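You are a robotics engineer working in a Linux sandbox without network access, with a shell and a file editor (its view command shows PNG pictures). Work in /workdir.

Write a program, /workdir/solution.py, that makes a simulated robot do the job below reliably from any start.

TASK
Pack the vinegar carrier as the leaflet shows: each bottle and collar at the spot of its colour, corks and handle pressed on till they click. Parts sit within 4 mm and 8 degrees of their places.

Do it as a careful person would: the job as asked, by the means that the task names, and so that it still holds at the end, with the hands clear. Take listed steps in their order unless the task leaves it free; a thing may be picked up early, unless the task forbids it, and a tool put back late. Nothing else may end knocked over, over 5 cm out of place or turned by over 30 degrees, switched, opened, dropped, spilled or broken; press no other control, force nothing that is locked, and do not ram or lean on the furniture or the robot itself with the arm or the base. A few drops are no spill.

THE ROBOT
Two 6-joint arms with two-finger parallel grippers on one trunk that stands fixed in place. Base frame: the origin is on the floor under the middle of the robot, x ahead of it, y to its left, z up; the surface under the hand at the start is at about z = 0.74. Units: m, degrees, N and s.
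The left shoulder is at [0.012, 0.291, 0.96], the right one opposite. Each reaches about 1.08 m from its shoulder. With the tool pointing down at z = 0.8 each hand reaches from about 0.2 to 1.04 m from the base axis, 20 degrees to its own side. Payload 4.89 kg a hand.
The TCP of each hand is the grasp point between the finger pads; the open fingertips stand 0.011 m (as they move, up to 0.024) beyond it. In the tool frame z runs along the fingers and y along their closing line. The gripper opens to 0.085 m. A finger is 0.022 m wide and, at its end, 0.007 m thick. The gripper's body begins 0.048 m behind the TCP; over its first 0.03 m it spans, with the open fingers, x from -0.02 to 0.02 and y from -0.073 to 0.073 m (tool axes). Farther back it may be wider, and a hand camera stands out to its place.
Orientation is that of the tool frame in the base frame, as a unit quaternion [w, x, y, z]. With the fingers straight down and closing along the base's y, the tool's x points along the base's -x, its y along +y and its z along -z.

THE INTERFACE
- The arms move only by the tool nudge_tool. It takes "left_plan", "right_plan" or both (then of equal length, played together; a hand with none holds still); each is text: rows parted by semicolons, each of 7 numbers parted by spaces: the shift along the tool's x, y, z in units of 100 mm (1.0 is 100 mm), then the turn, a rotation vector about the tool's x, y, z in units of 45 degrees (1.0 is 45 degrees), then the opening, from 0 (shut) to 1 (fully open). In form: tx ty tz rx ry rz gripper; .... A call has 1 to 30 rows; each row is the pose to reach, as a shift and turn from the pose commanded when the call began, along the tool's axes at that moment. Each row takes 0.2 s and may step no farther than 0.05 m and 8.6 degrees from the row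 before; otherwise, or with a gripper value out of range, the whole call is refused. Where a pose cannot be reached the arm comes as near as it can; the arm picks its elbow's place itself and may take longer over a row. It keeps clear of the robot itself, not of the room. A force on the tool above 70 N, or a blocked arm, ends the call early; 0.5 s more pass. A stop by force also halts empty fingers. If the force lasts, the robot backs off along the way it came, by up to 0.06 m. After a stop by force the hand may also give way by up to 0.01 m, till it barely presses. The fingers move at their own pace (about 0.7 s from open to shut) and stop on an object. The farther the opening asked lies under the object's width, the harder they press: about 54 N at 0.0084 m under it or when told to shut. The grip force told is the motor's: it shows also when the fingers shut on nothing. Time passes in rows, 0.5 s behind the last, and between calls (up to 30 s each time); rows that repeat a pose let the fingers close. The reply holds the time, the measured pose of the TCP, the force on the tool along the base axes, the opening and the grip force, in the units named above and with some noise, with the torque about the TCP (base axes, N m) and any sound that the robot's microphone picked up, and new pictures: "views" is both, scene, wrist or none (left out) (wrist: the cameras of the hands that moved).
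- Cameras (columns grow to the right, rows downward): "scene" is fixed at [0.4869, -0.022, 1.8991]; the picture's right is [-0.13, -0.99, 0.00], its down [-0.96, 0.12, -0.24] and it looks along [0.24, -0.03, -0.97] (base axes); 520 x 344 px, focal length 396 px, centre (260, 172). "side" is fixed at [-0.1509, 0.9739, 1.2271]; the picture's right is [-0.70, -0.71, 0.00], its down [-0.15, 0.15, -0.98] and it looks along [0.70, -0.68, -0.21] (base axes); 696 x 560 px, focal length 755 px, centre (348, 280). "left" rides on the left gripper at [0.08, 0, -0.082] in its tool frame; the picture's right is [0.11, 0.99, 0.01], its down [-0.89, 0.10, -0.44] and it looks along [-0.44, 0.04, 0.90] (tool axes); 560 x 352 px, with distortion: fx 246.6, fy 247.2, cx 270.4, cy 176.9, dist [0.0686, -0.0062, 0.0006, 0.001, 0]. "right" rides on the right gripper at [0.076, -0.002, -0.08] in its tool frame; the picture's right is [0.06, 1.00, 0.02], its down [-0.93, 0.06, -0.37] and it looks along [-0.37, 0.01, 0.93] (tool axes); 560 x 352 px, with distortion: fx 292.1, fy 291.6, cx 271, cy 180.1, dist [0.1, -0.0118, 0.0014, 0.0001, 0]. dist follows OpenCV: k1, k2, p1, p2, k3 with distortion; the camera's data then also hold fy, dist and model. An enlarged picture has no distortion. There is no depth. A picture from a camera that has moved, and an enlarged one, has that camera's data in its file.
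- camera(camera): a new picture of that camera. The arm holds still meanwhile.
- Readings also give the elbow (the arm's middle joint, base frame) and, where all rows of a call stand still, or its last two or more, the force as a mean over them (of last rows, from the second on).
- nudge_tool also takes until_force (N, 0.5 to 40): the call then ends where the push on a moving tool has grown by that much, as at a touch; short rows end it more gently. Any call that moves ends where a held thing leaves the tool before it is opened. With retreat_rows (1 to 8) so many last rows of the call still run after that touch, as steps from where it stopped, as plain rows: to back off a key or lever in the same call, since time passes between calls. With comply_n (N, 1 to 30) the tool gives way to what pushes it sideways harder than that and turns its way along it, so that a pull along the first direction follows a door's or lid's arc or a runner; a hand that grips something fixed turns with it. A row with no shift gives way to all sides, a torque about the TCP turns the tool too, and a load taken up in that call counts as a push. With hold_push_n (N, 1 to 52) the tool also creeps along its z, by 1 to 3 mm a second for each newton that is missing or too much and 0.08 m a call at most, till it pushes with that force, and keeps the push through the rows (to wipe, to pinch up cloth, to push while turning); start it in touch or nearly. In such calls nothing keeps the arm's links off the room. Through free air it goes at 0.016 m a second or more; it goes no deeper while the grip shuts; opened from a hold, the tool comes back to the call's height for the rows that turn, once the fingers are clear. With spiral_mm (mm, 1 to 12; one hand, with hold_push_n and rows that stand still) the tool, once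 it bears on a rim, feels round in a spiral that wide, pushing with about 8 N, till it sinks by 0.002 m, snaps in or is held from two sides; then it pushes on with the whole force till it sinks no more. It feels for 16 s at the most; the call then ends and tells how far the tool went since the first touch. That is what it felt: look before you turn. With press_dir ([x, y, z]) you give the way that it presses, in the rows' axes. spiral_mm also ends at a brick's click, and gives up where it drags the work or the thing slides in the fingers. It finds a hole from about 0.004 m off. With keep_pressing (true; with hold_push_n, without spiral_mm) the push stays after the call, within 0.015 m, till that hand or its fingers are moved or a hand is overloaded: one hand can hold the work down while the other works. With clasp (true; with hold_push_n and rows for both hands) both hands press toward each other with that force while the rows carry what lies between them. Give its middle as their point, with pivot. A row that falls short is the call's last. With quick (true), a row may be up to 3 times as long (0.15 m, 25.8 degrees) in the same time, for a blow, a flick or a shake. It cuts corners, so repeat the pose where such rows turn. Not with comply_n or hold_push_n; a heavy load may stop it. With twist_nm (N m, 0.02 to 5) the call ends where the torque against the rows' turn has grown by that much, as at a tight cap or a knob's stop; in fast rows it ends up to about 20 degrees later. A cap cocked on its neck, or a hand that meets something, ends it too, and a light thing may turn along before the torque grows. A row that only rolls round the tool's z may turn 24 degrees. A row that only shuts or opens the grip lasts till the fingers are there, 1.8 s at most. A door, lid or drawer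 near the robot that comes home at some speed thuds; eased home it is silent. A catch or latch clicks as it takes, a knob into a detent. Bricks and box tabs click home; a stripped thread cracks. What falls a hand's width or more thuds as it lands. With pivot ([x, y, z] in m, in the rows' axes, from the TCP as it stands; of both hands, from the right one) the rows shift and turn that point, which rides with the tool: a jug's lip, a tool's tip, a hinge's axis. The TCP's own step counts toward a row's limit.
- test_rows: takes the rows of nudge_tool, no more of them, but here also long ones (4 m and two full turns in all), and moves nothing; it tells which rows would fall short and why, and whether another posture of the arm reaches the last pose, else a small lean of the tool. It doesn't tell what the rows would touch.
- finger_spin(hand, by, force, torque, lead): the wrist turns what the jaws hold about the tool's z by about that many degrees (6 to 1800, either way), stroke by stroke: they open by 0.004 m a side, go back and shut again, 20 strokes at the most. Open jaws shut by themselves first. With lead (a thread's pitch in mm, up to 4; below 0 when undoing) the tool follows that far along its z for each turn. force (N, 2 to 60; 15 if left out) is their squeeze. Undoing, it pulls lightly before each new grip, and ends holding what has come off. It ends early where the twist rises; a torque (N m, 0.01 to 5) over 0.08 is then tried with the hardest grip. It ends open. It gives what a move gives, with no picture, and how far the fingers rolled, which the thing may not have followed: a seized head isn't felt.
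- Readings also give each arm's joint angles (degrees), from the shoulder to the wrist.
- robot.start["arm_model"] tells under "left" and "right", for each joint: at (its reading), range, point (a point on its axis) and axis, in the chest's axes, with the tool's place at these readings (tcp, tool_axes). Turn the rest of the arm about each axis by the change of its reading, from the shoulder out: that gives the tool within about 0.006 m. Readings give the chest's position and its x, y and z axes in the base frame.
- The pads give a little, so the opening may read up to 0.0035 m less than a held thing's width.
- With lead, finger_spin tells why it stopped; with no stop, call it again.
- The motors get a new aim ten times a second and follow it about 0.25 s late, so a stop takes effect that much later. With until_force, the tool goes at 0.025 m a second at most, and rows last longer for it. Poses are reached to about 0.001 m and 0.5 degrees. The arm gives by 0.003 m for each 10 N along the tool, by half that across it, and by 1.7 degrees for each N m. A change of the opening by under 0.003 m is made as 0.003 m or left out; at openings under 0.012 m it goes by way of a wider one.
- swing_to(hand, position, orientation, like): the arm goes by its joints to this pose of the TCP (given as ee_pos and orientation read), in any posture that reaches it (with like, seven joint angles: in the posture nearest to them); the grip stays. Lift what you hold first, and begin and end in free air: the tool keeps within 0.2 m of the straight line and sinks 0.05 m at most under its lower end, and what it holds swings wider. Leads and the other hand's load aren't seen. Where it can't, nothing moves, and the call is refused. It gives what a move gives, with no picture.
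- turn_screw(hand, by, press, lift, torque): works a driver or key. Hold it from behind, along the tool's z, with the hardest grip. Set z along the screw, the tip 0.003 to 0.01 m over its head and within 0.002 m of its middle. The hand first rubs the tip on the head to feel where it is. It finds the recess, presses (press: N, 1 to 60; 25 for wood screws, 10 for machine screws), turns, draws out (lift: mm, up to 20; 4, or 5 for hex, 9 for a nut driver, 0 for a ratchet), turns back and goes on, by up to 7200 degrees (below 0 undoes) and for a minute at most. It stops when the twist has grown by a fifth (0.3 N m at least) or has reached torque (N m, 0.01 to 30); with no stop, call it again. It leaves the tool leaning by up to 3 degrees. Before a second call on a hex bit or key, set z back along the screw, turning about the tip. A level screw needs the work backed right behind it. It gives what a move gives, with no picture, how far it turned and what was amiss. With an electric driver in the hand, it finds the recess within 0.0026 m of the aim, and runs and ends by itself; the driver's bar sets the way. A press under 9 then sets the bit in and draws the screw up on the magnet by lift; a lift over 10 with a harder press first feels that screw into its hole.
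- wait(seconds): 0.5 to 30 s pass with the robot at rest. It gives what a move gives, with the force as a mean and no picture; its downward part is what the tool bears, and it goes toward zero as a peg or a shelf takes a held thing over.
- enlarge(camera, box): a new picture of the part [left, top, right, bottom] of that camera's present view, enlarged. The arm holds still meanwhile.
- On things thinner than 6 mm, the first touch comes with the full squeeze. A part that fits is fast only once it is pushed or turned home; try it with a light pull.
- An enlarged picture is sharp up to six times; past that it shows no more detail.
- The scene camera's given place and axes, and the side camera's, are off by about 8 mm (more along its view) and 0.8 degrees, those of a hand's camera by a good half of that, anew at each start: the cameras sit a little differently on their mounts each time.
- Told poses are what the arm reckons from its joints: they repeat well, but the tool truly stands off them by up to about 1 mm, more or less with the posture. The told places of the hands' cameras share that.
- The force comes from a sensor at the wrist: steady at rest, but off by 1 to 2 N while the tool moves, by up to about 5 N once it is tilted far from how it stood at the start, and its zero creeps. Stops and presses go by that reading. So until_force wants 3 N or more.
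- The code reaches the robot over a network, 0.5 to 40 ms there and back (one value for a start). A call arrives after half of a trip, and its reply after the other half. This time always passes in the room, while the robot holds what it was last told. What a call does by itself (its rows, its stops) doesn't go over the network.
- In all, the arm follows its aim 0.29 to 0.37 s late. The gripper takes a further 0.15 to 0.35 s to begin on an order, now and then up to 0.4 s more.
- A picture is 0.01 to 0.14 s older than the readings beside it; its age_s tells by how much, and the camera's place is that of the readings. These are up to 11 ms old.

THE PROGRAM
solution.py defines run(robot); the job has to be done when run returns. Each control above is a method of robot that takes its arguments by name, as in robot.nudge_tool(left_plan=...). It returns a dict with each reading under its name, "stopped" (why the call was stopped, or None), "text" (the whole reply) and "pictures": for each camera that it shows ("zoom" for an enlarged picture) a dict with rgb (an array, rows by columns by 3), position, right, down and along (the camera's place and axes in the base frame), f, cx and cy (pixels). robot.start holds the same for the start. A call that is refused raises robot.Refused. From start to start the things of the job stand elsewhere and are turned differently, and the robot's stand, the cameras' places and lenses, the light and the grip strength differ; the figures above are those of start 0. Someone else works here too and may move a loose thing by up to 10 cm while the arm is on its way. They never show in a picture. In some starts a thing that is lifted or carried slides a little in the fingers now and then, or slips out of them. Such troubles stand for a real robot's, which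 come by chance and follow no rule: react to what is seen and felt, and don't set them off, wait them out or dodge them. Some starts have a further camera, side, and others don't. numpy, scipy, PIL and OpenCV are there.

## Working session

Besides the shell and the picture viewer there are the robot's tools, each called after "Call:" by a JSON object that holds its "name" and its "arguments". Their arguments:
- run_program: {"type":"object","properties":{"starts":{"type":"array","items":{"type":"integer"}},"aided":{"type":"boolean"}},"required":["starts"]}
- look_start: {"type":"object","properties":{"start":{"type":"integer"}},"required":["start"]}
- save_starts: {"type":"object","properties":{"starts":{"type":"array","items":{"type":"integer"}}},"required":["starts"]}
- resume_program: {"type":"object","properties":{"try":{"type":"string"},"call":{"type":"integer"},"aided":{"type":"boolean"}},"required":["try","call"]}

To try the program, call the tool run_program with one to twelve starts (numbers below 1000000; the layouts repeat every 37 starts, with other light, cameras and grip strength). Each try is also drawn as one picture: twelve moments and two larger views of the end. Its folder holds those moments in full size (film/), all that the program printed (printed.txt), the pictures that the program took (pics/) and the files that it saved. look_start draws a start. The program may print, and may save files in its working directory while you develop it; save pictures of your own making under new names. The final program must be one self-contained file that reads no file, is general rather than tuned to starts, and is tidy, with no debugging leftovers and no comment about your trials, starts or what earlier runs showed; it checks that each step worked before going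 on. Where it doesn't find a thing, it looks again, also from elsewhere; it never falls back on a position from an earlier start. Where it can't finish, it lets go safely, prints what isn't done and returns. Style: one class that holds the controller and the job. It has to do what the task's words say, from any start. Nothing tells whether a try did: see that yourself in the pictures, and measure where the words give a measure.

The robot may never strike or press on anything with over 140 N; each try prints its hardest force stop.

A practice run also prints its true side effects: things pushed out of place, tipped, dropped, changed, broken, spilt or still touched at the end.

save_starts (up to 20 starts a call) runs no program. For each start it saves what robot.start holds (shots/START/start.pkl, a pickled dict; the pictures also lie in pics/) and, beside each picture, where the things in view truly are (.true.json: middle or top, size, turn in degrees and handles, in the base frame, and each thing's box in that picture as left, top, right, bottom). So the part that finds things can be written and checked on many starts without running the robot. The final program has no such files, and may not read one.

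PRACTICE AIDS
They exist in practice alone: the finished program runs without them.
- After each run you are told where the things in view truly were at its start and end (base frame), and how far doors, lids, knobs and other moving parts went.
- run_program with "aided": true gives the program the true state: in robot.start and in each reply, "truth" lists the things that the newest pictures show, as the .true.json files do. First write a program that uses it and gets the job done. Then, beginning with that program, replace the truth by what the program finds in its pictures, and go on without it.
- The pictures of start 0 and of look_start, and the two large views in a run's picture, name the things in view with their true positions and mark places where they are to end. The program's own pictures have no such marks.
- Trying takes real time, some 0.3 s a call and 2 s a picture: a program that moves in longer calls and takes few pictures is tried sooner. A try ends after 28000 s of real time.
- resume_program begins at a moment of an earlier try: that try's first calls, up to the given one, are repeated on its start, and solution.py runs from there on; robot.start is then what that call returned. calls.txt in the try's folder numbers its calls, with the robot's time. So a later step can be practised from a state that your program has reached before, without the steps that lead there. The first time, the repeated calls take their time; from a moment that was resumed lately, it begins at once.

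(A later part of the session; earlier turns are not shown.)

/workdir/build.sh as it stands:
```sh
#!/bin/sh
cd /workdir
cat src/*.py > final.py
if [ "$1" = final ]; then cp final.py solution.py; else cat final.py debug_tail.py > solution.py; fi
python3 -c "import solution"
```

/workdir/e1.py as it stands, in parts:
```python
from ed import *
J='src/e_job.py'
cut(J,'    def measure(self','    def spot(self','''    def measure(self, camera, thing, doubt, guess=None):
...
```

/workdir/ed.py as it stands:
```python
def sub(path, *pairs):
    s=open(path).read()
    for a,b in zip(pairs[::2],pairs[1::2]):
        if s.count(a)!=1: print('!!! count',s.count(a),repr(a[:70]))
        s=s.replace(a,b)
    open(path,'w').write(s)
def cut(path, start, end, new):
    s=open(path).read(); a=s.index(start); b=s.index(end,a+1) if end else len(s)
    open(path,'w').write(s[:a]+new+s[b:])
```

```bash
            for guess in sightings(view, thing, self.table, self.bodies())[:3]:
                if guess.merit > 0.3 and self.confirm(camera, thing, guess):
                    break
        green, yellow = self.bottles[1:]
        if all(bottle.known and not bottle.tried for bottle in (green, yellow)) and green.warmth > yellow.warmth:
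            green.pose, green.warmth, yellow.pose, yellow.warmth = yellow.pose, yellow.warmth, green.pose, green.warmth
            green.labelled = yellow.labelled = False

    def confirm(self, camera, thing, guess):
        pose = guess.pose
        if thing is self.carrier and self.order and abs(wrapped(heading_of(pose) - heading_of(thing.pose))) > 90:
            pose = turned_in_place(pose, (0, 0, 180))
        thing.model, thing.warmth, thing.labelled = guess.model, guess.warmth, False
        return self.measure(camera, thing, 0.015, pose)

    def review(self, hand):
        """Checks in one picture that the loose things under the hand still stand where they did."""
        view = self.look(hand)
        for thing in [self.carrier, *self.parts]:
            if not thing.known or thing.seated or thing is hand.held or apart(thing.pose, hand.aim) > 0.25:
                continue
            bodies = self.bodies(thing)
            if visible_edges(view, thing.model, thing.pose, thing.scale, bodies).share < 0.7:
                continue
            _, pose = search(view, thing.model, swung(thing.model, thing.pose, 2), thing.scale,
                             disc(0.016, 0.002), 0.002, bodies)[0]
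            result = fit([view], thing.model, pose, thing.scale, (5, 5, 0, 0, 0, 0, 0), bodies)
            if result.support < 0.5 or apart(result.pose, thing.pose) > 0.005:
                thing.known = self.measure(hand, thing, 0.02)
        if not all(thing.known for thing in [self.carrier, *self.parts]):
            self.spot(hand, view)

    def find(self, thing):
        """Looks for a missing thing: from the scene camera, then from the hands all over the table.
        Tells whether its place is known."""
        if thing.known:
            return True
        for hand in self.hands:
            self.park(hand)
        self.spot(self.scene)
        near = next((other.pose[:3, 3] for other in (thing, self.carrier) if other.pose is not None), (0.7, 0, 0))
        places = sorted(grid((0.55, 0.8), (-0.35, -0.1, 0.15, 0.4)), key=lambda place: length((place - near)[:2]))
        for place, turn in [(near, 0), (near, 120), (near, -120)] + [(place, 0) for place in places]:
            if not thing.known:
                hand = self.nearest_hand(place)
                self.hover(hand, lookout(hand, place, bearing(place - hand.foot) + turn), TRAVEL + 0.05)
                self.spot(hand)
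        return thing.known

    def need(self, *things):
        for thing in things:
            if not self.find(thing):
                thing.fell = True
                raise RuntimeError(f"the {thing.name} is not to be seen")

    def nearest_hand(self, place):
        return min(self.hands, key=lambda hand: length((place - hand.foot)[:2]))

    def stations(self, hand, thing):
        """Poses from which the hand's camera shows the thing from several sides, the best first."""
        def sight(tool):
            view, tool = copy(hand.lens), within_reach(hand, at_height(tool, self.table + TRAVEL))
            view.pose, view.blinds = tool @ hand.rig, placed(finger_bodies(hand.opening), tool)
            return min(0.8, visible_edges(view, thing.model, thing.pose, thing.scale, self.bodies(thing)).share)

        place = thing.pose[:3, 3]
        headings = bearing(place - hand.foot) + np.array([0, 72, 144, -72, -144])
        return sorted((lookout(hand, place - 0.02 * toward(heading), heading) for heading in headings),
                      key=sight, reverse=True)

    def examine(self, thing, label=False):
        """Measures a loose thing from over it and checks what stands around it.
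        With `label`, goes round a bottle until its label shows."""
        self.need(thing)
        hand = self.nearest_hand(thing.pose[:3, 3])
        hand.opening = width_of(thing) + GRIP_ROOM
        for tool in self.stations(hand, thing):
            self.hover(hand, tool)
            thing.known = self.measure(hand, thing, 0.025)
            self.review(hand)
            if thing.known and (not label or thing.model.tipped or thing.labelled or self.read_label(hand, thing)):
                break
        if not thing.known:
            raise RuntimeError(f"the {thing.name} is not where it was")
        thing.fell = False

    def read_label(self, hand, bottle):
        way = label_bearing(self.look_at(hand, bottle, bottle.pose, 0.003), bottle, self.bodies(bottle))
        if way is not None:
            bottle.pose, bottle.labelled = pose_of(bottle.pose[:3, 3], (0, 0, way)), True
        return bottle.labelled

    # ------------------------------------------------------------ getting ready

    def feel_table(self, hand):
        """Touches the table at a free place; tells its height."""
        places = grid(np.arange(0.48, 0.8, 0.02), np.arange(-0.3, 0.3, 0.02))
        room = self.room(places).clip(max=0.05) + self.room(places, above=0.04).clip(max=0.13)
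        cost = length(places - (0.5, 0.1 * hand.side, 0)) - 10 * room
        for _ in range(3):
            place = places[cost.argmin()]
            hand.opening = 0.0
            self.hover(hand, tool_pose(place, 0))
            self.descend(hand, tool_pose(place + (0, 0, self.table + tip_reach(0) + 0.04), 0), None)
            touched = self.lower(hand, self.table + tip_reach(0) - 0.03, 4, pace=0.0025) > 0.004
            height = self.tool(hand)[2, 3] - tip_reach(0)
            self.rise(hand)
            if touched and height < self.table + 0.02:
                self.on_table.append(place)
                return height
            cost[places[:, 0] < place[0] + 0.05] = np.inf
        raise RuntimeError("the table was not felt")

    def calibrate(self, hand):
        """Measures the table's height, the camera's mount, the kit's size and the carrier's pose."""
        first = not any(other.calibrated for other in self.hands)
        rise = np.array([0, 0, self.feel_table(hand) - self.table])
        if first:
            self.shift_scene(rise)
        else:
            hand.bias, hand.aim = hand.bias - rise, shifted(hand.aim, -rise)
        hand.opening = FULL_OPENING
        carrier, views = self.carrier, []
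        self.hover(hand, lookout(hand, carrier.pose[:3, 3], bearing(carrier.pose[:3, 3] - hand.foot)))
        seen = carrier.pose
        if not self.measure(hand, carrier, 0.04):
            carrier.known = False
            raise RuntimeError("the carrier is not where it was seen")
        yaw, stations = heading_of(carrier.pose), []
        for turn, ahead, aside, height in ((90, -0.08, 0, 0), (-90, -0.08, 0, 0), (0, 0.02, 0.06, 0.06),
                                           (180, 0.02, 0.06, 0.02)):
            place = carrier.pose[:3, 3] + ahead * toward(yaw + turn) + aside * toward(yaw + turn + 90)
            stations.append((lookout(hand, place, yaw + turn), TRAVEL + height))
        for tool, height in sorted(stations, key=lambda station: arm_for(hand, station[0]).twist):
            self.hover(hand, tool, height)
            views.append(self.look_at(hand, carrier, carrier.pose, 0.015))
        result = fit(views, carrier.model, carrier.pose, carrier.scale, (10, 10, 0, 0, 0, 3, 3 if first else 0.05),
                     self.bodies(carrier), (12, 10, 8, 6, 4, 3, 2, 1.5, 1.2, 1, 0.8), loose_mount=True)
        if result.support < 0.6:
            raise RuntimeError("the views of the carrier do not agree")
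        if first:
            self.shift_scene(result.pose[:3, 3] - seen[:3, 3])
        hand.mount, hand.calibrated, carrier.pose = hand.mount @ result.mount, True, result.pose
        for thing in [carrier, *self.parts]:
            thing.scale = result.scale
        self.read_spots(views)

    def shift_scene(self, shift):
        """Corrects the scene camera, and all that it has seen, by what a hand has measured."""
        self.table += shift[2]
        self.scene.bias = self.scene.bias + shift
        for thing in self.things:
            if thing.pose is not None:
                thing.pose = shifted(thing.pose, shift)

    def read_spots(self, views):
        for view in views:
            votes = spot_votes(view, self.carrier, self.bodies(self.carrier))
            ranked = sorted(votes, key=votes.get, reverse=True)
            if ranked and votes[ranked[0]] > max(0.5, votes[ranked[1]] + 0.15):
                self.front, self.order = ranked[0]

    def seek_spots(self):
        """Looks at the carrier's walls from further places until the spots are read."""
        middle, yaw = self.carrier.pose[:3, 3], heading_of(self.carrier.pose)
        for turn in (90, -90, 55, -55, 125, -125):
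            if self.order:
                return
            place = middle - 0.14 * toward(yaw + turn)
            hand = self.nearest_hand(place)
            self.hover(hand, lookout(hand, place, yaw + turn))
            if self.measure(hand, self.carrier, 0.01):
                self.read_spots([self.look_at(hand, self.carrier, self.carrier.pose, 0.005)])
        if not self.order:
            raise RuntimeError("the coloured spots could not be read")

    def prepare(self):
        """Finds all things, measures the cameras, and gets the carrier within reach of both hands."""
        carrier = self.carrier
        self.need(carrier)
        first = self.nearest_hand(carrier.pose[:3, 3])
        if not first.calibrated:
            self.calibrate(first)
        self.need(*self.parts)
        self.on_table += [part.pose[:3, 3] for part in self.parts]
        near = self.shared(apply(carrier.pose, grid((-CELL_PITCH, CELL_PITCH), (0,)))).all()
        if not near and carrier.moves < 3 and next(self.free_places(carrier, carrier.model), None) is not None:
            self.examine(carrier)
            self.bring_near(carrier)
            self.examine(carrier)
        for hand in self.hands:
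            if not hand.calibrated:
                self.calibrate(hand)
        self.seek_spots()

    # ------------------------------------------------------------ planning

    def grasps(self, hand, thing, lean):
        """Poses of the TCP that grip the thing where it is. On a thing that has tipped over,
        the hand leans so that it can stand it up."""
        yaw, width = heading_of(thing.pose), width_of(thing)
        if thing.kind == "carrier":
            options = [(end * POST_AT, yaw + turn) for end in (-1, 1) for turn in (-90, 90)]
        elif thing.kind == "handle":
            along = POST_AT - hand.rig[0, 3] + 0.008    # one hole is then under the camera
            options = [(-along, yaw), (along, yaw + 180)]
        else:
            step = 15 if thing.model.round else 180 if thing.kind == "collar" else 360
            options = [(0, yaw + turn) for turn in range(0, 360, step)]
        for along, heading in options:
            pinch = apply(own_pose(thing), np.array([along, 0, thing.model.pad]) * thing.scale)
            ways = [heading + 180] + [heading] * (lean > 0 and not thing.model.tipped)
            if thing.kind == "handle" and 0 < lean < 20:
                ways.append(bearing(pinch - hand.foot))
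            for way in ways:
                tool = leaned(tool_pose(pinch, heading), way, lean) @ pose_of((0, 0, PAD - tip_reach(width)))
                yield shifted(tool, (0, 0, max(0, self.table + 3 * MM - lowest_tip(tool, width))))

    def delivery(self, hand, part, grip):
        """The pose of the TCP that puts the part in its place, with the fingers across the carrier
        and a label toward the spots; or None."""
        place, tools = self.place_of(part), []
        for turn in (0, 180):
            spin = turn - (heading_of(inverse(grip)) if part.model.round else 0)
            if part.labelled and abs(wrapped(spin - 90 * self.front)) > 7:
                continue
            tool = place @ pose_of(turn=(0, 0, spin)) @ inverse(grip)
            if reaches(hand, tool) and (lean_of(tool) < 4 or
                                        clearance(hand, tool, 0.045, self.obstacles(part, 0.197 * part.scale)) > 0.004):
                tools.append(tool)
        return min(tools, key=lambda tool: abs(arm_for(hand, tool).twist), default=None)

    def effort(self, hand, tool, width, obstacles):
        """How awkward it is to have the open hand in this pose; infinite if it can't be there."""
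        gap = clearance(hand, tool, width + GRIP_ROOM, obstacles) if reaches(hand, tool) else 0
        if gap < 0.004:
            return np.inf
        return abs(arm_for(hand, tool).twist) / 150 + apart(tool, hand.aim) + 0.02 / min(gap, 0.025)

    def choose_grasp(self, thing, deliver):
        """The hand and pose that grip the thing with most room and least lean; or None.
        Grips that were tried before come last."""
        obstacles, best = self.obstacles(thing), (np.inf, None)
        for rank, lean in enumerate((48, 40, 53, 25, 10) if thing.model.tipped else (0, 8, 16, 24, 32, 40)):
            for hand in self.hands:
                for tool in self.grasps(hand, thing, lean) if hand.calibrated and best[0] > 1.5 * rank else ():
                    cost = 1.5 * rank + self.effort(hand, tool, width_of(thing), obstacles)
                    cost += sum(length(turn_of(inverse(tool) @ tried)) < 20 for tried in thing.tried)
                    if cost < best[0] and not (deliver and self.delivery(hand, thing, grip_for(tool, thing)) is None):
                        best = (cost, (hand, tool))
        return best[1]

    def shared(self, points):
        """Whether both hands reach the points with ease."""
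        return np.all([length((points - hand.foot)[..., :2]) < EASY_REACH for hand in self.hands], axis=0)

    def free_places(self, thing, model):
        """Poses on the table where the thing has room and both hands reach it, the nearest first."""
        halves = [model.radius] * 2 if model.tipped else model.half[:2]
        rim = grid(*(np.linspace(-half, half, int(half / 0.012) + 2) * thing.scale for half in halves))
        work = grid((-CELL_PITCH, CELL_PITCH) if thing is self.carrier else (0,), (0,))
        offsets, options = disc(0.6, 0.015), []
        for turn in (0,) if thing.upright.round else (0, -12, 12, -24, 24, -50, 50, 90):
            pose = pose_of((*thing.pose[:2, 3], self.table), (0, 0, heading_of(thing.pose) + turn))
            shifts = offsets[self.shared(apply(pose, work) + offsets[:, None] + (0.015, 0, 0)).all(1)]
            shifts = shifts[self.over_table(apply(pose, rim) + shifts[:, None]).all(1)]
            points = apply(pose, rim) + shifts[:, None]
            gaps = np.minimum(self.room(points, thing), self.room(points, thing, above=0.04) - 0.012).min(1)
            costs = length(shifts) + (turn / 90) ** 2 + 100 * (0.07 - gaps).clip(min=0) ** 2
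            options += [(cost, pose, shift) for cost, gap, shift in zip(costs, gaps, shifts) if gap > 0.012]
        for _, pose, shift in sorted(options, key=lambda option: option[0]):
            place = shifted(pose, shift)
            swept = np.vstack([apply(step, rim) for step in between(thing.pose, place, 0.015)])
            if thing is not self.carrier or self.room(swept, thing, above=0.04).min() > 0.01:
                yield place

    def choose_rest(self, hand):
        """How and where to set the held thing down, upright if the grip allows it:
        its model, its pose, and the pose of its own axes."""
        thing = hand.held
        obstacles = self.obstacles(thing)
        for model in [thing.upright, *TIPPED.get(thing.kind, [])]:
            frame = frame_of(model, thing.scale)

            def cost(pose):
                top_outward = model.tipped * pose[:3, 0] @ unit(pose[:3, 3] - hand.foot)
                return self.effort(hand, pose @ frame @ inverse(hand.grip), hand.width, obstacles) + 2 * top_outward

            if lean_of(frame @ inverse(hand.grip)) < 52:
                for place in islice(self.free_places(thing, model), 0, 300, 5):
                    pose = min((turned_in_place(place, (0, 0, turn))
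                                for turn in range(0, 360, 30 if thing.upright.round else 360)), key=cost)
                    if cost(pose) < np.inf:
                        return model, pose, pose @ frame
        raise RuntimeError(f"there is no free place for the {thing.name}")

    def bottle_way(self, hand, end):
        """A corner by way of which the held bottle gets to a place around all tall things,
        the way's cost, and the least gap on it."""
        bottle = hand.held
        start, end = (hand.aim @ hand.grip)[:3, 3] * (1, 1, 0), end * (1, 1, 0)
        corners = (start + end) / 2 + disc(0.32, 0.02)
        ways = np.concatenate([np.linspace(start, corners, 25), np.linspace(corners, end, 25)])
        steps = length(np.diff(ways, axis=0))
        gaps = self.room(ways[1:], bottle, above=0.04) - BOTTLE_RADIUS * bottle.scale
        out = length((ways[1:] - hand.foot)[..., :2])
        limit = max(EASY_REACH, out[0].max())
        strain = 300 * ((out - limit).clip(min=0) + (0.35 - out).clip(min=0))
        costs = (steps * (1 + 30 * np.exp(-gaps / 0.007) + strain)).sum(0)
        best = costs.argmin()
        return corners[best], costs[best], gaps[:, best].min()

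    # ------------------------------------------------------------ taking and carrying

    def take(self, thing, hand, tool):
        """Brings the open fingers around the thing, with a last look from just over it, and grips it."""
        seen = thing.pose
        clear = seen[2, 3] + 2 * thing.model.half[2] * thing.scale - lowest_tip(tool, width_of(thing))
        thing.tried.append(tool)
        hand.opening = width_of(thing) + GRIP_ROOM
        self.hover(hand, tool)
        self.descend(hand, shifted(tool, (0, 0, clear + 0.025)), thing)
        if not self.measure(hand, thing, 0.008) or apart(seen, thing.pose) > 0.006:
            raise RuntimeError(f"the {thing.name} has moved")
        tool = thing.pose @ inverse(seen) @ tool
        self.settle(hand, shifted(tool, (0, 0, clear + 0.006)))
        if self.lower(hand, tool[2, 3], 6) > 0.002:
            raise RuntimeError(f"the fingers do not get around the {thing.name}")
        self.grip(hand, thing)

    def grip(self, hand, thing):
        """Shuts the fingers on the thing and measures how it sits in them.
        A collar cracks easily, so the fingers close a little further each time until they feel it."""
        hand.width = width_of(thing)
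        if thing.kind == "collar":
            for squeeze in np.arange(0, 3.7, 0.3) * MM:
                self.set_fingers(hand, hand.width + 0.0045)
                self.set_fingers(hand, hand.width - squeeze)
                if self.reading(hand, "grip_force") > 0.7:
                    break
        else:
            self.set_fingers(hand, 0)
        if not self.holds(hand) or self.reading(hand, "opening") > hand.width + 0.005:
            self.set_fingers(hand, hand.width + GRIP_ROOM)
            raise RuntimeError(f"the fingers missed the {thing.name}")
        tool = self.tool(hand)
        hand.held, hand.grip, thing.model = thing, grip_for(tool, thing), thing.upright
        view = self.look_at(hand, thing, tool @ hand.grip, 0.012)
        result = fit([view], thing.model, tool @ hand.grip, thing.scale, (1, 1, 0, 0, 0, 0, 1), self.bodies(thing))
        if result.support > 0.45:
            hand.grip = inverse(tool) @ result.pose
        hand.seeming = self.fit_held(hand, view, hand.grip)

    def holds(self, hand):
        return self.reading(hand, "opening") > hand.width - 0.006 and self.reading(hand, "grip_force") > 0.35

    def fit_held(self, hand, view, grip):
        thing, tool = hand.held, self.tool(hand)
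        result = fit([view], thing.model, tool @ grip, thing.scale, (2, 0.3, 0.3, 0.3, 3, 0, 0),
                     self.bodies(thing), axes=tool[:3, :3])
        result.grip = inverse(tool) @ result.pose
        return result

    def check_grip(self, hand):
        """Looks whether the held thing has slid in the fingers, and notes how it sits now.
        Tells whether that could be seen."""
        thing, before = hand.held, hand.seeming
        if not self.holds(hand):
            raise RuntimeError(f"the {thing.name} has left the fingers")
        view = self.look_at(hand, thing, self.tool(hand) @ hand.grip, 0.012)
        result = self.fit_held(hand, view, before.grip)
        if result.support < before.support - 0.15 or result.weakest < before.weakest - 0.25:
            guesses = [shifted(turned_about(before.grip, PINCH, (0, pitch * 0.3 / thing.model.radius, 0)), (x, 0, z))
                       for pitch in (-1, 0, 1) for x in (-0.005, 0, 0.005) for z in (-0.005, 0, 0.006, 0.013)]
            other = best_of([self.fit_held(hand, view, guess) for guess in guesses])
            result = other if other.support > result.support + 0.08 else result
        if result.support < 0.35:
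            return False
        if length(apply(result.grip - before.grip, thing.model.corners)).max() > 0.001 + thing.model.radius / 70:
            hand.grip, hand.seeming = result.grip @ inverse(before.grip) @ hand.grip, result
        return True

    def carry(self, hand, tool):
        """Carries the held thing to over a pose of the TCP, keeping it low where the way is free."""
        thing, start = hand.held, hand.aim
        points = apply(hand.grip, thing.model.points * thing.scale)
        hang = max(pose[2, 3] - apply(pose, points)[:, 2].min() for pose in (start, tool))
        way, free = [start, tool], tilt_of(tool @ inverse(start)) < 30
        height = max(start[2, 3], self.table + hang + 0.05)
        if not free:
            way = [start]
        elif thing.kind == "bottle":
            corner, _, gap = self.bottle_way(hand, (tool @ hand.grip)[:3, 3])
            free = gap > 0.002
            way = [start, shifted(start, corner - (start @ hand.grip)[:3, 3]), tool] if free else [start]
        elif thing is not self.carrier:
            way, tall = [start], self.obstacles(thing, above=0.04)
            for pose in rows_to(hand, at_height(start, height), at_height(tool, height), 0.025):
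                free = min(clearance(hand, pose, 0.05, tall), self.room(apply(pose, points), thing, 0.04).min()) > 0.05
                if not free:
                    break
                way.append(pose)
        self.go(hand, *[at_height(pose, height) for pose in way], pace=0.025)
        if not free:
            self.hover(hand, tool, max(TRAVEL, PEG_TOP * thing.scale + hang + 0.02))

    def release(self, hand):
        hand.held.pose = self.tool(hand) @ hand.grip
        hand.held = hand.door = None
        self.set_fingers(hand, hand.width + GRIP_ROOM)

    def set_down(self, hand):
        """Sets the held thing down on a free place that both hands reach."""
        thing = hand.held
        thing.pose = self.tool(hand) @ hand.grip
        model, place, own = self.choose_rest(hand)
        self.carry(hand, own @ inverse(hand.grip))
        if thing is not self.carrier:
            self.check_grip(hand)
        tool = own @ inverse(hand.grip)
        self.descend(hand, shifted(tool, (0, 0, 0.04)), thing)
        if self.lower(hand, tool[2, 3] - 0.005, 8 if thing is self.carrier else 4) > 0.019:
            self.go(hand, shifted(tool, (0, 0, 0.05)))
            raise RuntimeError(f"something lies under the {thing.name}")
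        self.release(hand)
        thing.model, thing.pose, thing.fell = model, place, lean_of(tool) > 30 or model.tipped
        self.rise(hand)

    def bring_near(self, thing):
        thing.moves += 1
        choice = self.choose_grasp(thing, deliver=False)
        if choice is None:
            raise RuntimeError(f"no grip reaches the {thing.name}")
        self.take(thing, *choice)
        self.set_down(choice[0])

    def fetch(self, part):
        """Takes the part in a grip that gets it to its place; tells the hand. Where there is
        no such grip, the part is first stood on a better place."""
        for _ in range(4):
            label = part.kind == "bottle" and part.moves < 3
            self.examine(part, label)
            self.need(self.carrier)
            part.labelled &= label
            choice = not part.model.tipped and part.labelled == label and self.choose_grasp(part, deliver=True)
            if choice:
                self.take(part, *choice)
                return choice[0]
            self.bring_near(part)
        raise RuntimeError(f"no grip gets the {part.name} to its place")

    # ------------------------------------------------------------ packing

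    def line_up(self, hand, offset):
        """The pose of the TCP that holds the part off its place by an offset in the carrier's axes."""
        tool = self.delivery(hand, hand.held, hand.grip)
        if tool is None:
            raise RuntimeError(f"this grip does not get the {hand.held.name} to its place")
        return shifted(tool, self.carrier.pose[:3, :3] @ offset)

    def take_aim(self, hand):
        """Measures anew the held part and what it goes onto."""
        part = hand.held
        if not self.check_grip(hand):
            raise RuntimeError(f"the {part.name} sits askew in the fingers")
        if not self.measure(hand, part.base, 0.008) and not self.measure(hand, self.carrier, 0.02):
            self.carrier.known = False
            self.spot(hand)
            self.spot(self.scene)
            raise RuntimeError("the carrier is not where it was")

    def bring_bottle(self, hand, bottle):
        """Brings the bottle over its cell by way of a long wall, between the posts."""
        inward = -0.004 * (self.order.index(bottle.colour) - 1)
        over = (WALL - FLOOR) * bottle.scale + 0.014
        door = min((np.array([inward, side * 0.075 * bottle.scale, over]) for side in (-1, 1)),
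                   key=lambda offset: self.bottle_way(hand, apply(self.place_of(bottle), offset))[1])
        self.carry(hand, self.line_up(hand, door))
        door[2] = max(over, hand.aim[2, 3] - self.line_up(hand, (0, 0, 0))[2, 3])
        self.go(hand, self.line_up(hand, door))
        self.take_aim(hand)
        hand.door = self.line_up(hand, door + (0, 0, 0.03))
        self.go(hand, *[self.line_up(hand, offset) for offset in (door, door * (1, 0, 1), (inward, 0, over))],
                pace=0.015)

    def bring_to_neck(self, hand, part):
        """Brings a collar or a cork over its bottle's mouth."""
        self.carry(hand, self.line_up(hand, (0, 0, 0)))
        self.take_aim(hand)
        self.go(hand, self.line_up(hand, (0, 0, FITS[part.kind][0] * part.scale + 0.035)))
        self.take_aim(hand)

    def bring_handle(self, hand, handle):
        """Brings the handle over the pegs, after a look at them from beside it."""
        over = self.line_up(hand, (0, 0, 0))
        stations = [over @ pose_of((0.03, side * 0.1 * handle.scale, 0)) for side in (-1, 1)]
        self.carry(hand, min(stations, key=lambda tool: length((tool[:3, 3] - hand.foot)[:2])))
        self.rise(hand)
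        self.take_aim(hand)
        self.go(hand, at_height(self.line_up(hand, (0, 0, 0)), hand.aim[2, 3]), pace=0.02)

    def insert(self, hand, part):
        """Feels for the spot at which the held part goes past the rim under it, and lowers it home."""
        rim, step, force, slack = FITS[part.kind]
        rim *= part.scale
        for offset in disc(2 * step, step):
            over = self.line_up(hand, offset + (0, 0, rim + 0.004))
            if hand.aim[2, 3] < over[2, 3]:
                self.go(hand, at_height(hand.aim, over[2, 3] + 0.003))
            self.settle(hand, over)
            passed = self.lower(hand, over[2, 3] - 0.011, 4, pace=0.0012) < 0.002
            if not passed or part.kind == "collar":
                self.check_grip(hand)
            held = inverse(self.place_of(part)) @ self.tool(hand) @ hand.grip
            if passed and held[2, 3] < rim - 0.003 and tilt_of(held) < 10:
                home = self.tool(hand)[2, 3] - held[2, 3]
                if self.lower(hand, home - 0.003, force, pace=0.003) < slack + 0.003:
                    return
                break
        raise RuntimeError(f"the {part.name} does not go to its place")

    def in_place(self, part):
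        """Looks, from several sides if need be, whether the part is at its place."""
        last, fell, place = part.pose, part.fell, self.place_of(part)
        hand = min(self.hands, key=lambda hand: apart(hand.aim, place))
        part.pose, part.model, part.fell = place, part.upright, False
        for tool in [hand.aim] * (apart(hand.aim, place) < 0.05) + self.stations(hand, part)[:3]:
            self.hover(hand, tool)
            if self.measure(hand, part, 0.005, place) and apart(part.pose, place) < 0.006:
                return True
        part.pose, part.fell, part.known = last, fell, False
        return False

    def centre(self, hand, bottle):
        """Lifts a bottle that stands off the middle of its cell, and sets it right."""
        self.measure(hand, self.carrier, 0.005)
        if apart(bottle.pose, self.place_of(bottle)) > 0.0028:
            tool = self.delivery(hand, bottle, hand.grip)
            self.take(bottle, hand, shifted(tool, (bottle.pose - self.place_of(bottle))[:3, 3]))
            self.go(hand, shifted(hand.aim, (0, 0, 0.004)))
            self.settle(hand, self.line_up(hand, (0, 0, 0.004)))
            self.lower(hand, hand.aim[2, 3] - 0.008, 5, pace=0.002)
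            self.release(hand)
            bottle.pose = self.place_of(bottle)

    def seat(self, part):
        """Gets the part into its place."""
        self.need(self.carrier)
        dropped_there = part.fell and not part.known and apart(part.pose, self.place_of(part)) < 0.02
        self.clicks *= dropped_there
        if not (dropped_there and self.in_place(part)):
            hand = self.fetch(part)
            {"bottle": self.bring_bottle, "handle": self.bring_handle}.get(part.kind, self.bring_to_neck)(hand, part)
            self.insert(hand, part)
            self.release(hand)
            part.fell = True
            if not self.in_place(part):
                if self.find(part):
                    raise RuntimeError(f"the {part.name} has not stayed in its place")
                part.pose, part.model = self.place_of(part), part.upright
            elif part.kind == "bottle":
                self.centre(hand, part)
        part.seated, part.known, part.fell = True, True, False
        within = inverse(self.carrier.pose) @ part.pose
        self.carrier.model.cargo = self.carrier.model.cargo + placed(part.model.solids,
                                                                     pose_of(within[:3, 3] / part.scale))

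    def press(self, part):
        """Presses a cork or the handle with the shut fingertips until it clicks."""
        grip = inverse(tool_pose((0, 0, 2 * part.model.half[2] * part.scale + tip_reach(0)), 0))
        hands = [hand for hand in self.hands if self.delivery(hand, part, grip) is not None]
        if not hands:
            raise RuntimeError(f"the {part.name} is out of reach")
        hand = min(hands, key=lambda hand: apart(hand.aim, part.pose))
        hand.opening = 0.0
        self.hover(hand, self.delivery(hand, part, grip))
        for along in (0,) if part.kind == "cork" else (0, -0.075, 0.075):
            over = self.delivery(hand, part, grip) @ pose_of((along * part.scale, 0, -0.012))
            self.go(hand, over)
            if not 0.003 < self.lower(hand, over[2, 3] - 0.02, 5) < 0.016:
                self.carrier.known = False
                raise RuntimeError(f"the {part.name} was not felt in its place")
            self.play(hand, [hand.aim] * 8, hold_push_n=52)
            if not self.clicks:
                self.move(hand, shifted(hand.aim, (0, 0, -10 * GIVE)), pace=0.001)
            self.go(hand, over)
            if self.clicks:
                return
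        raise RuntimeError(f"the {part.name} did not click")

    def pack(self, part):
        if not part.seated:
            self.seat(part)
        else:
            self.examine(self.carrier)
        if part.kind in ("cork", "handle") and not self.clicks:
            self.press(part)
        part.done = True

    def recover(self):
        """After a failed step: notes a load that is lost, and sets down one that is still held."""
        for hand in self.hands:
            if hand.held:
                self.set_fingers(hand, hand.opening)
                if self.holds(hand):
                    if hand.door is not None:
                        self.go(hand, at_height(hand.aim, hand.door[2, 3]), hand.door, pace=0.015)
                        hand.door = None
                    self.set_down(hand)
                else:
                    hand.held.known, hand.held.fell = False, True
                    self.release(hand)

    def persist(self, step, *arguments):
        for _ in range(8):
            try:
                self.recover()
                return step(*arguments)
            except self.troubles as trouble:
                print(f"Trying again: {trouble}")
        raise RuntimeError("a step keeps failing")

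    def let_go(self):
        """Sets down what is held, at worst on what lies under it, and draws the hands back."""
        with suppress(*self.troubles):
            self.recover()
        for hand in self.hands:
            with suppress(*self.troubles):
                if hand.held:
                    self.lower(hand, self.table, 5)
                    self.release(hand)
                self.park(hand)

    def run(self):
        try:
            self.persist(self.prepare)
            bottles = sorted(self.bottles, key=lambda bottle: apart(bottle.pose, self.carrier.pose))
            for part in [*bottles, *self.collars, *self.corks, self.handle]:
                self.persist(self.pack, part)
        except RuntimeError as trouble:
            print(f"Stopping: {trouble}")
        finally:
            self.let_go()
            left = [part.name for part in self.parts if not part.done]
            print(f"Not done: {', '.join(left)}." if left else "The carrier is packed.")


def run(robot):
    Packer(robot).run()
E
cat > e7.py <<'E'
from ed import *
sub('src/a_shapes.py','from copy import copy\nfrom itertools import permutations, product','from contextlib import suppress\nfrom copy import copy\nfrom itertools import islice, permutations, product',
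'''    return SimpleNamespace(solids=solids, edges=np.vstack(edges) * [MM, MM, MM, 1, 1, 1], flanks=flanks,
                           skin=np.vstack(skin)[:, :3] * MM, around=around, turns=turns, round=len(turns) == 1,
''','''    edges, skin = np.vstack(edges) * [MM, MM, MM, 1, 1, 1], np.vstack(skin)[:, :3] * MM
    return SimpleNamespace(solids=solids, edges=edges, flanks=flanks, skin=skin, around=around,
                           points=np.vstack([edges[::2, :3], skin]), turns=turns, round=len(turns) == 1,
''',
'''                   for tip, step in ((71, 15), (90, 15), (180, 360))],
          "handle": [tipped(SHAPES["handle"], (90, 0, 0), range(0, 180, 6), (16, 8))]}''','''                   for tip, step in ((71, 15), (90, 15), (180, 360))]}''',
'''    return length(a[:2, 3] - b[:2, 3])''','''    return float(length(a[:2, 3] - b[:2, 3]))''')
cut('src/c_find.py','def make_thing','def bodies_of','''def make_thing(kind, colour=None):
    """`model` is the shape as it lies; `fell` tells that it may lie on any side, `labelled` that its
    x axis points to its label; `moves` counts how often it was stood elsewhere; `tried` lists grips."""
    model = copy(SHAPES[kind])
    return SimpleNamespace(kind=kind, colour=colour, name=f"{colour} {kind}" if colour else kind,
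                           upright=model, model=model, pose=None, scale=1.0, warmth=0.0, moves=0, tried=[],
                           known=False, fell=False, labelled=False, seated=False, done=False)


def models_of(thing):
    return [thing.upright, *TIPPED.get(thing.kind, [])] if thing.fell else [thing.model]


def width_of(thing):
    return thing.model.width * thing.scale


def frame_of(model, scale):
    return shifted(model.frame, model.frame[:3, 3] * (scale - 1))


def own_pose(thing):
    """The pose of the thing's own axes, however it lies."""
    return thing.pose @ frame_of(thing.model, thing.scale)


''')
cut('src/c_find.py','def label_bearing',None,'''def label_bearing(view, bottle, bodies):
    """The way that a bottle's label faces, or None if the view doesn't tell.
    The label is paler than the glass under and over it."""
    count, (low, high) = 180, LABEL_HEIGHTS
    heights = np.r_[low - np.arange(6, 16, 3) * MM, high + np.arange(4, 12, 2) * MM, np.linspace(low, high, 14)[1:-1]]
    points = bottle.pose[:3, 3] + bottle.scale * np.array([ring(LABEL_RADIUS, z, count=count)[:, :3] for z in heights])
    eye, pixels = view.pose[:3, 3], project(view, points)
    light = np.log(sample(view.rgb, pixels).min(2) + 6.0)
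    contrast = np.percentile(light[8:], 60, axis=0) - np.maximum(light[:4].mean(0), light[4:8].mean(0))
    blocked = hidden(points.reshape(-1, 3), eye, [*view.blinds, *bodies]).reshape(-1, count)
    facing = (ring(1, 0, count=count)[:, :3] * unit((eye - points[0]) * (1, 1, 0))).sum(1)
    weight = (in_frame(view, pixels) & ~blocked).all(0) * (facing - 0.3).clip(min=0)
    pale = (contrast / 0.14 - 1).clip(-1, 1) * weight / (weight + 0.02)
    angles = np.arange(count) * 360 / count
    scores = (np.abs(wrapped(angles[:, None] - angles)) <= LABEL_ARC / 2) @ pale
    likely = wrapped(angles[scores > scores.max() - 1] - angles[scores.argmax()])
    return angles[scores.argmax()] + likely.mean() if scores.max() > 8 and np.ptp(likely) <= 8 else None
''')
sub('src/d_arms.py','''EASY_REACH = 0.85 ''','''PINCH = np.array([0, 0, 0.013])     # the middle of the pads, in the tool's frame
GIVE = 0.0003       # how far the arm yields to a newton along the tool
EASY_REACH = 0.85 ''',
'''def told_pose''','''def lowest_tip(tool, width):
    """The height of the lowest corner of the fingertips, as they close on a width."""
    corners = grid((-PAD, PAD), (-width / 2 - 0.008, width / 2 + 0.008)) + (0, 0, tip_reach(width))
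    return apply(tool, corners)[:, 2].min()


def grip_for(tool, thing):
    """The pose of a thing's own axes in the tool's frame, once the pads have squared and centred it."""
    grip = inverse(tool) @ thing.pose
    if thing.model.tipped:
        lying = pose_of(thing.pose[:3, 3], (0, 0, heading_of(tool)))
        grip = inverse(tool) @ lying @ frame_of(thing.model, thing.scale)
    if thing.kind == "handle":
        grip = turned_about(grip, PINCH, np.degrees(np.cross(grip[:3, 1], (0, np.sign(grip[1, 1]), 0))))
    return grip if thing.kind == "carrier" else shifted(grip, (0, -grip[1, 3], 0))


def told_pose''',
'''    arm = arm_for(hand, tool)
    return arm.spare > 0 and abs(arm.twist) < 165
''','''    """Whether the arm gets to the pose, and to a little over it."""
    arms = [arm_for(hand, shifted(tool, (0, 0, lift))) for lift in (0, 0.07)]
    return all(0 < arm.spare < 0.6 and abs(arm.twist) < 165 for arm in arms)


def lookout(hand, place, heading):
    """A pose for looking that the arm can take, as near as may be to the one asked for."""
    out = (place - hand.foot) * (1, 1, 0)
    tool = tool_pose(hand.foot + unit(out) * min(length(out), EASY_REACH + 0.05), heading)
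    twist = arm_for(hand, tool).twist
    return turned_in_place(tool, (0, 0, np.clip(twist, -155, 155) - twist))
''')
cut('debug_tail.py','    def check_grip','    def calibrate','''    def note_grip(s, hand, tag, g):
        r = hand.seeming; t = hand.held; m = t.model.middle * t.scale; G = hand.grip; l = _last['r']; s0 = s.seeming0.grip
        s.log(tag, t.name, 'sup %.2f/%.2f sh %.2f' % (l.support, l.weakest, l.share), apply(G, m) * 1000, 'd', (apply(G, m) - apply(g, m)) * 1000, 'raw', (apply(l.grip, m) - apply(s0, m)) * 1000, '%.1f' % turn_of(l.grip @ inverse(s0))[1], s.err(t, s.tool(hand) @ G)); s.draw('held ' + t.name)
    def grip(s, hand, thing):
        g = grip_for(s.tool(hand), thing); super().grip(hand, thing); s.seeming0 = hand.seeming; s.note_grip(hand, 'took', g)
    def check_grip(s, hand):
        g = hand.grip; ok = super().check_grip(hand); s.note_grip(hand, 'grip', g); return ok
    def read_label(s, hand, bottle):
        ok = super().read_label(hand, bottle); T = [x for x in s.truth if _N[bottle.name] in x['name']]
        s.log('label', bottle.name, ok, round(wrapped(heading_of(bottle.pose) - T[0]['yaw'] + 90)) if T and ok else ''); return ok
''')
cut('debug_tail.py','    def pack','def run(','''    def pack(s, part):
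        s.log('== pack', part.name); super().pack(part)
    def bring_near(s, thing):
        s.log('== bring', thing.name); s.brought.append(thing.kind); super().bring_near(thing)
''')
sub('debug_tail.py',"s.seen = {}","s.seen = {}; s.brought = []",
"[(t.name, t.pose, t.scale, t.known, t.seated) for t in s.things]","[(t.name, t.pose, t.scale, t.known, t.seated) for t in s.things]",
"'sup %.2f sh %.2f' % (r.support, r.share), r.pose[:3, 3] * 1000","'sup %.2f/%.2f sh %.2f' % (r.support, r.weakest, r.share) + ' TIP %.0f' % tilt_of(r.model.frame) * r.model.tipped, r.pose[:3, 3] * 1000",
"    d = Debug(robot)\n","    global print\n    d = Debug(robot); _print = print\n    def print(*a, **k):\n        if not k: d.log('!!', *a); a = [str(x)[:100] for x in a]\n        _print(*a, **k)\n",
"'cpu %.0f' % time.process_time())","'cpu %.0f' % time.process_time(), *d.brought)")
E
python3 e7.py; ./build.sh; python3 -m pyflakes final.py 2>&1 | head; ls runs/011_start3 | grep -v jpg
```

```text
python3.13: No module named pyflakes
calls.txt
film
film.png
log.pkl
log.txt
pics
printed.txt
solution.py
```

```bash
cd /workdir && python3 - <<'E'
from ed import *
sub('src/e_job.py','part.pose, part.model, part.fell = place, part.upright, False','part.pose, part.model, part.fell, part.labelled = place, part.upright, False, False')
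E
./build.sh
```

```text
(no output)
```

Call:
{"name": "run_program", "arguments": {"starts": [1,2,9,10], "aided": true}}

```text
start 1: the program ran to its end; ended at 616 s after 483 calls; force stops 0; side effects: none; picture: runs/017_start1/film.png
truly, at the start (base frame, m): bottle carrier middle [0.79, 0.048, 0.855], turned -78.0 degrees; raspberry vinegar bottle middle [0.931, 0.261, 0.831], turned 73.0 degrees; red neck collar middle [0.804, -0.129, 0.754], turned -116.0 degrees; tarragon vinegar bottle middle [0.755, 0.22, 0.831], turned -89.0 degrees; green neck collar middle [0.765, -0.436, 0.754], turned -1.0 degrees; honey vinegar bottle middle [0.888, 0.053, 0.831], turned 17.0 degrees; yellow neck collar middle [0.82, -0.192, 0.754], turned -146.0 degrees; cork stopper middle [0.985, -0.01, 0.76], turned 114.0 degrees; cork stopper middle [0.708, 0.137, 0.76], turned 177.0 degrees; cork stopper middle [0.717, -0.135, 0.76], turned -126.0 degrees; oak handle middle [0.917, -0.18, 0.754], turned -81.0 degrees
truly, at the end (base frame, m): bottle carrier middle [0.611, 0.049, 0.855], turned -78.0 degrees; raspberry vinegar bottle middle [0.6, 0.108, 0.838], turned -93.0 degrees; red neck collar middle [0.6, 0.108, 0.893], turned 1.0 degrees; tarragon vinegar bottle middle [0.612, 0.047, 0.838], turned -74.0 degrees; green neck collar middle [0.612, 0.047, 0.893], turned 117.0 degrees; honey vinegar bottle middle [0.624, -0.013, 0.838], turned -140.0 degrees; yellow neck collar middle [0.624, -0.013, 0.893], turned -46.0 degrees; cork stopper middle [0.612, 0.047, 0.921], turned -158.0 degrees; cork stopper middle [0.6, 0.108, 0.921], turned 146.0 degrees; cork stopper middle [0.625, -0.013, 0.921], turned 13.0 degrees; oak handle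 middle [0.611, 0.049, 0.955], turned 101.0 degrees
Trying again: the red collar has moved
The carrier is packed.
calls 483 clock 616.2 cpu 26 carrier bottle

start 2: the program ran to its end; ended at 564 s after 439 calls; force stops 0; side effects: none; picture: runs/017_start2/film.png
truly, at the start (base frame, m): bottle carrier middle [0.689, 0.092, 0.856], turned -99.0 degrees; raspberry vinegar bottle middle [0.592, 0.341, 0.832], turned -102.0 degrees; red neck collar middle [0.625, -0.306, 0.755], turned 7.0 degrees; tarragon vinegar bottle middle [0.737, 0.269, 0.832], turned 120.0 degrees; green neck collar middle [0.62, -0.241, 0.755], turned -23.0 degrees; honey vinegar bottle middle [0.521, 0.17, 0.832], turned -89.0 degrees; yellow neck collar middle [0.704, -0.108, 0.755], turned -82.0 degrees; cork stopper middle [0.459, -0.32, 0.761], turned -7.0 degrees; cork stopper middle [0.612, -0.38, 0.761], turned -146.0 degrees; cork stopper middle [0.67, -0.229, 0.761], turned 143.0 degrees; oak handle middle [0.767, -0.213, 0.755], turned -87.0 degrees
truly, at the end (base frame, m): bottle carrier middle [0.674, 0.077, 0.856], turned -99.0 degrees; raspberry vinegar bottle middle [0.684, 0.137, 0.839], turned -100.0 degrees; red neck collar middle [0.683, 0.137, 0.894], turned 133.0 degrees; tarragon vinegar bottle middle [0.674, 0.077, 0.839], turned -99.0 degrees; green neck collar middle [0.674, 0.077, 0.894], turned 58.0 degrees; honey vinegar bottle middle [0.664, 0.016, 0.839], turned -98.0 degrees; yellow neck collar middle [0.664, 0.016, 0.894], turned 11.0 degrees; cork stopper middle [0.684, 0.137, 0.922], turned 72.0 degrees; cork stopper middle [0.664, 0.016, 0.922], turned -54.0 degrees; cork stopper middle [0.674, 0.077, 0.922],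 turned -150.0 degrees; oak handle middle [0.674, 0.077, 0.956], turned -99.0 degrees
The carrier is packed.
calls 439 clock 564.0 cpu 24 carrier

start 9: the program ran to its end; ended at 604 s after 493 calls; force stops 0; side effects: none; picture: runs/017_start9/film.png
truly, at the start (base frame, m): bottle carrier middle [0.88, 0.01, 0.842], turned -118.0 degrees; raspberry vinegar bottle middle [0.993, 0.149, 0.819], turned -11.0 degrees; red neck collar middle [0.697, -0.343, 0.743], turned -79.0 degrees; tarragon vinegar bottle middle [0.752, 0.169, 0.819], turned 145.0 degrees; green neck collar middle [0.802, -0.287, 0.743], turned -45.0 degrees; honey vinegar bottle middle [0.854, 0.275, 0.819], turned 22.0 degrees; yellow neck collar middle [0.821, -0.169, 0.743], turned -176.0 degrees; cork stopper middle [0.76, -0.07, 0.749], turned 147.0 degrees; cork stopper middle [0.661, 0.096, 0.749], turned 21.0 degrees; cork stopper middle [0.601, -0.101, 0.749], turned 5.0 degrees; oak handle middle [0.916, -0.329, 0.743], turned -59.0 degrees
truly, at the end (base frame, m): bottle carrier middle [0.535, 0.056, 0.842], turned -106.0 degrees; raspberry vinegar bottle middle [0.552, 0.113, 0.826], turned -108.0 degrees; red neck collar middle [0.552, 0.113, 0.88], turned -36.0 degrees; tarragon vinegar bottle middle [0.535, 0.056, 0.826], turned -111.0 degrees; green neck collar middle [0.535, 0.056, 0.88], turned 28.0 degrees; honey vinegar bottle middle [0.519, -0.002, 0.826], turned -105.0 degrees; yellow neck collar middle [0.519, -0.001, 0.881], turned -118.0 degrees; cork stopper middle [0.535, 0.056, 0.908], turned -153.0 degrees; cork stopper middle [0.552, 0.113, 0.908], turned -25.0 degrees; cork stopper middle [0.519, -0.002, 0.908], turned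 64.0 degrees; oak handle middle [0.535, 0.056, 0.942], turned 74.0 degrees
The carrier is packed.
calls 493 clock 603.9 cpu 26 carrier bottle bottle

start 10: the program ran to its end; ended at 361 s after 290 calls; force stops 0; side effects: none; picture: runs/017_start10/film.png
truly, at the start (base frame, m): bottle carrier middle [0.84, 0.03, 0.838], turned -40.0 degrees; raspberry vinegar bottle middle [0.952, 0.281, 0.814], turned 157.0 degrees; red neck collar middle [0.903, -0.095, 0.739], turned -110.0 degrees; tarragon vinegar bottle middle [0.899, 0.393, 0.814], turned 84.0 degrees; green neck collar middle [0.865, -0.253, 0.739], turned 69.0 degrees; honey vinegar bottle middle [0.744, 0.255, 0.814], turned -7.0 degrees; yellow neck collar middle [0.742, -0.176, 0.739], turned -107.0 degrees; cork stopper middle [0.928, -0.178, 0.745], turned 78.0 degrees; cork stopper middle [0.856, -0.155, 0.745], turned -34.0 degrees; cork stopper middle [0.934, -0.253, 0.745], turned 180.0 degrees; oak handle middle [0.986, -0.134, 0.739], turned -95.0 degrees
truly, at the end (base frame, m): bottle carrier middle [0.719, 0.061, 0.838], turned -39.0 degrees; raspberry vinegar bottle middle [0.673, 0.099, 0.822], turned -34.0 degrees; red neck collar middle [0.673, 0.099, 0.876], turned -170.0 degrees; tarragon vinegar bottle middle [0.719, 0.062, 0.822], turned -62.0 degrees; green neck collar middle [0.719, 0.062, 0.876], turned 30.0 degrees; honey vinegar bottle middle [0.765, 0.023, 0.822], turned -34.0 degrees; yellow neck collar middle [0.742, -0.176, 0.739], turned -107.0 degrees; cork stopper middle [0.928, -0.178, 0.745], turned 78.0 degrees; cork stopper middle [0.856, -0.155, 0.745], turned -34.0 degrees; cork stopper middle [0.934, -0.253, 0.745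], turned 180.0 degrees; oak handle middle [0.986, -0.134, 0.739], turned -95.0 degrees
Trying again: no grip reaches the yellow collar
Trying again: no grip reaches the yellow collar
Trying again: no grip reaches the yellow collar
Trying again: no grip reaches the yellow collar
Trying again: no grip reaches the yellow collar
Trying again: no grip reaches the yellow collar
Trying again: no grip reaches the yellow collar
Trying again: no grip reaches the yellow collar
Stopping: a step keeps failing
Not done: yellow collar, cork, cork, cork, handle.
calls 290 clock 361.4 cpu 26 carrier collar collar collar collar collar collar collar collar
```

```bash
cd /workdir && for s in 1 10; do grep -E "label|== |!!|moved" runs/017_start$s/log.txt | cut -c1-70 | head -24; done; grep "yellow collar" runs/017_start10/log.txt | head -4; grep -E "measure scene" runs/017_start10/log.txt | cut -c1-110
```

```text
 40  46.4 == bring carrier
 72  99.8 == pack green bottle
 78 109.3 label green bottle True -1
101 138.2 == pack yellow bottle
106 140.7 label yellow bottle False 
110 144.0 label yellow bottle False 
114 147.0 label yellow bottle False 
119 154.3 label yellow bottle False 
123 157.4 label yellow bottle False 
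123 157.4 == bring yellow bottle
141 179.9 label yellow bottle False 
145 182.8 label yellow bottle False 
149 185.5 label yellow bottle True 61
174 223.6 == pack red bottle
178 227.6 label red bottle False 
182 230.5 label red bottle False 
186 233.3 label red bottle False 
191 240.7 label red bottle False 
195 243.5 label red bottle True 14
220 283.4 == pack red collar
227 294.9 ** moved red neck collar [852. -89. 754.] by 62 tilt 0
227 294.9 !! Trying again: the red collar has moved
227 294.9 == pack red collar
263 335.5 == pack green collar
 43  54.3 == bring carrier
 78 114.2 == pack yellow bottle
 84 122.8 label yellow bottle True -2
107 151.4 == pack red bottle
111 154.8 label red bottle False 
115 158.5 label red bottle False 
119 161.5 label red bottle False 
124 168.7 label red bottle True -1
151 204.8 == pack green bottle
155 209.5 label green bottle False 
159 212.1 label green bottle False 
163 214.7 label green bottle True 22
189 255.4 == pack red collar
226 297.3 == pack green collar
265 342.9 == pack yellow collar
268 346.0 == bring yellow collar
268 346.0 !! Trying again: no grip reaches the yellow collar
268 346.0 == pack yellow collar
271 347.5 == bring yellow collar
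271 347.5 !! Trying again: no grip reaches the yellow collar
271 347.5 == pack yellow collar
274 349.0 == bring yellow collar
274 349.0 !! Trying again: no grip reaches the yellow collar
274 349.0 == pack yellow collar
 14   5.6 measure scene yellow collar True sup 0.88/0.85 sh 1.00 [ 718.7 -180.   740. ] d [-5.9  1.5] err [-23.3  -4.    8.5] tilt 0
 41  54.3 measure left yellow collar True sup 0.99/0.98 sh 0.89 [ 740.5 -176.5  731.7] d [10.1 -0.4] err [-1.5 -0.5  0.4] tilt 0
265 342.9 == pack yellow collar
267 346.0 measure right yellow collar True sup 0.98/0.96 sh 0.94 [ 741.8 -176.   731.7] d [1.4 0.5] err [-0.2  0.   0.4] tilt 0
  4   5.6 measure scene leaflet True sup 0.92/0.86 sh 0.77 [1052.5 -237.1  740. ] d [0.6 6.3] 
  5   5.6 measure scene carrier True sup 0.87/0.84 sh 1.00 [827.3  25.9 740. ] d [9.  3.8] err [-12.7  -4.1   
  6   5.6 measure scene red bottle True sup 0.90/0.85 sh 1.00 [935.7 271.5 740. ] d [8.5 5.4] err [-16.3  -9.5
  7   5.6 measure scene green bottle True sup 0.87/0.84 sh 1.00 [733.9 251.1 740. ] d [10.7  8.8] err [-165.1 
  8   5.6 measure scene yellow bottle False sup 0.19/0.11 sh 1.00 [ 757.2 -157.3  740. ] d [3.2 2.2] err [  13
  9   5.6 measure scene yellow bottle False sup 0.16/0.10 sh 1.00 [ 753.9 -203.8  740. ] d [-0.9 -2.7] err [  
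 10   5.6 measure scene handle True sup 1.00/0.99 sh 0.98 [ 954.9 -140.3  740. ] d [-2.6  0.3] err [-31.1  -6.
 11   5.6 measure scene rack True sup 0.94/0.89 sh 1.00 [ 762.2 -176.2  740. ] d [-6.6  1.7] 
 12   5.6 measure scene red collar True sup 0.97/0.95 sh 1.00 [ 876.1 -102.3  740. ] d [ 6.7 -1.3] err [-26.9 
 13   5.6 measure scene green collar True sup 1.00/1.00 sh 1.00 [ 841.5 -256.2  740. ] d [-2.   1.8] err [-23.
 14   5.6 measure scene yellow collar True sup 0.88/0.85 sh 1.00 [ 718.7 -180.   740. ] d [-5.9  1.5] err [-23
 15   5.6 measure scene cork True sup 0.72/0.69 sh 1.00 [ 908.  -258.2  740. ] d [ 1.3 -0.9] err [-26.   -5.2 
 16   5.6 measure scene cork True sup 0.61/0.55 sh 1.00 [ 830.1 -160.8  740. ] d [-1.1  0.5] err [-25.9  -5.8 
 17   5.6 measure scene cork True sup 0.76/0.72 sh 1.00 [ 901.9 -183.9  740. ] d [ 0.6 -0.5] err [-26.1  -5.9 
 36  48.8 measure scene yellow bottle True sup 0.88/0.83 sh 1.00 [896.2 393.3 731.7] d [10.8 14.7] err [152.2 
```

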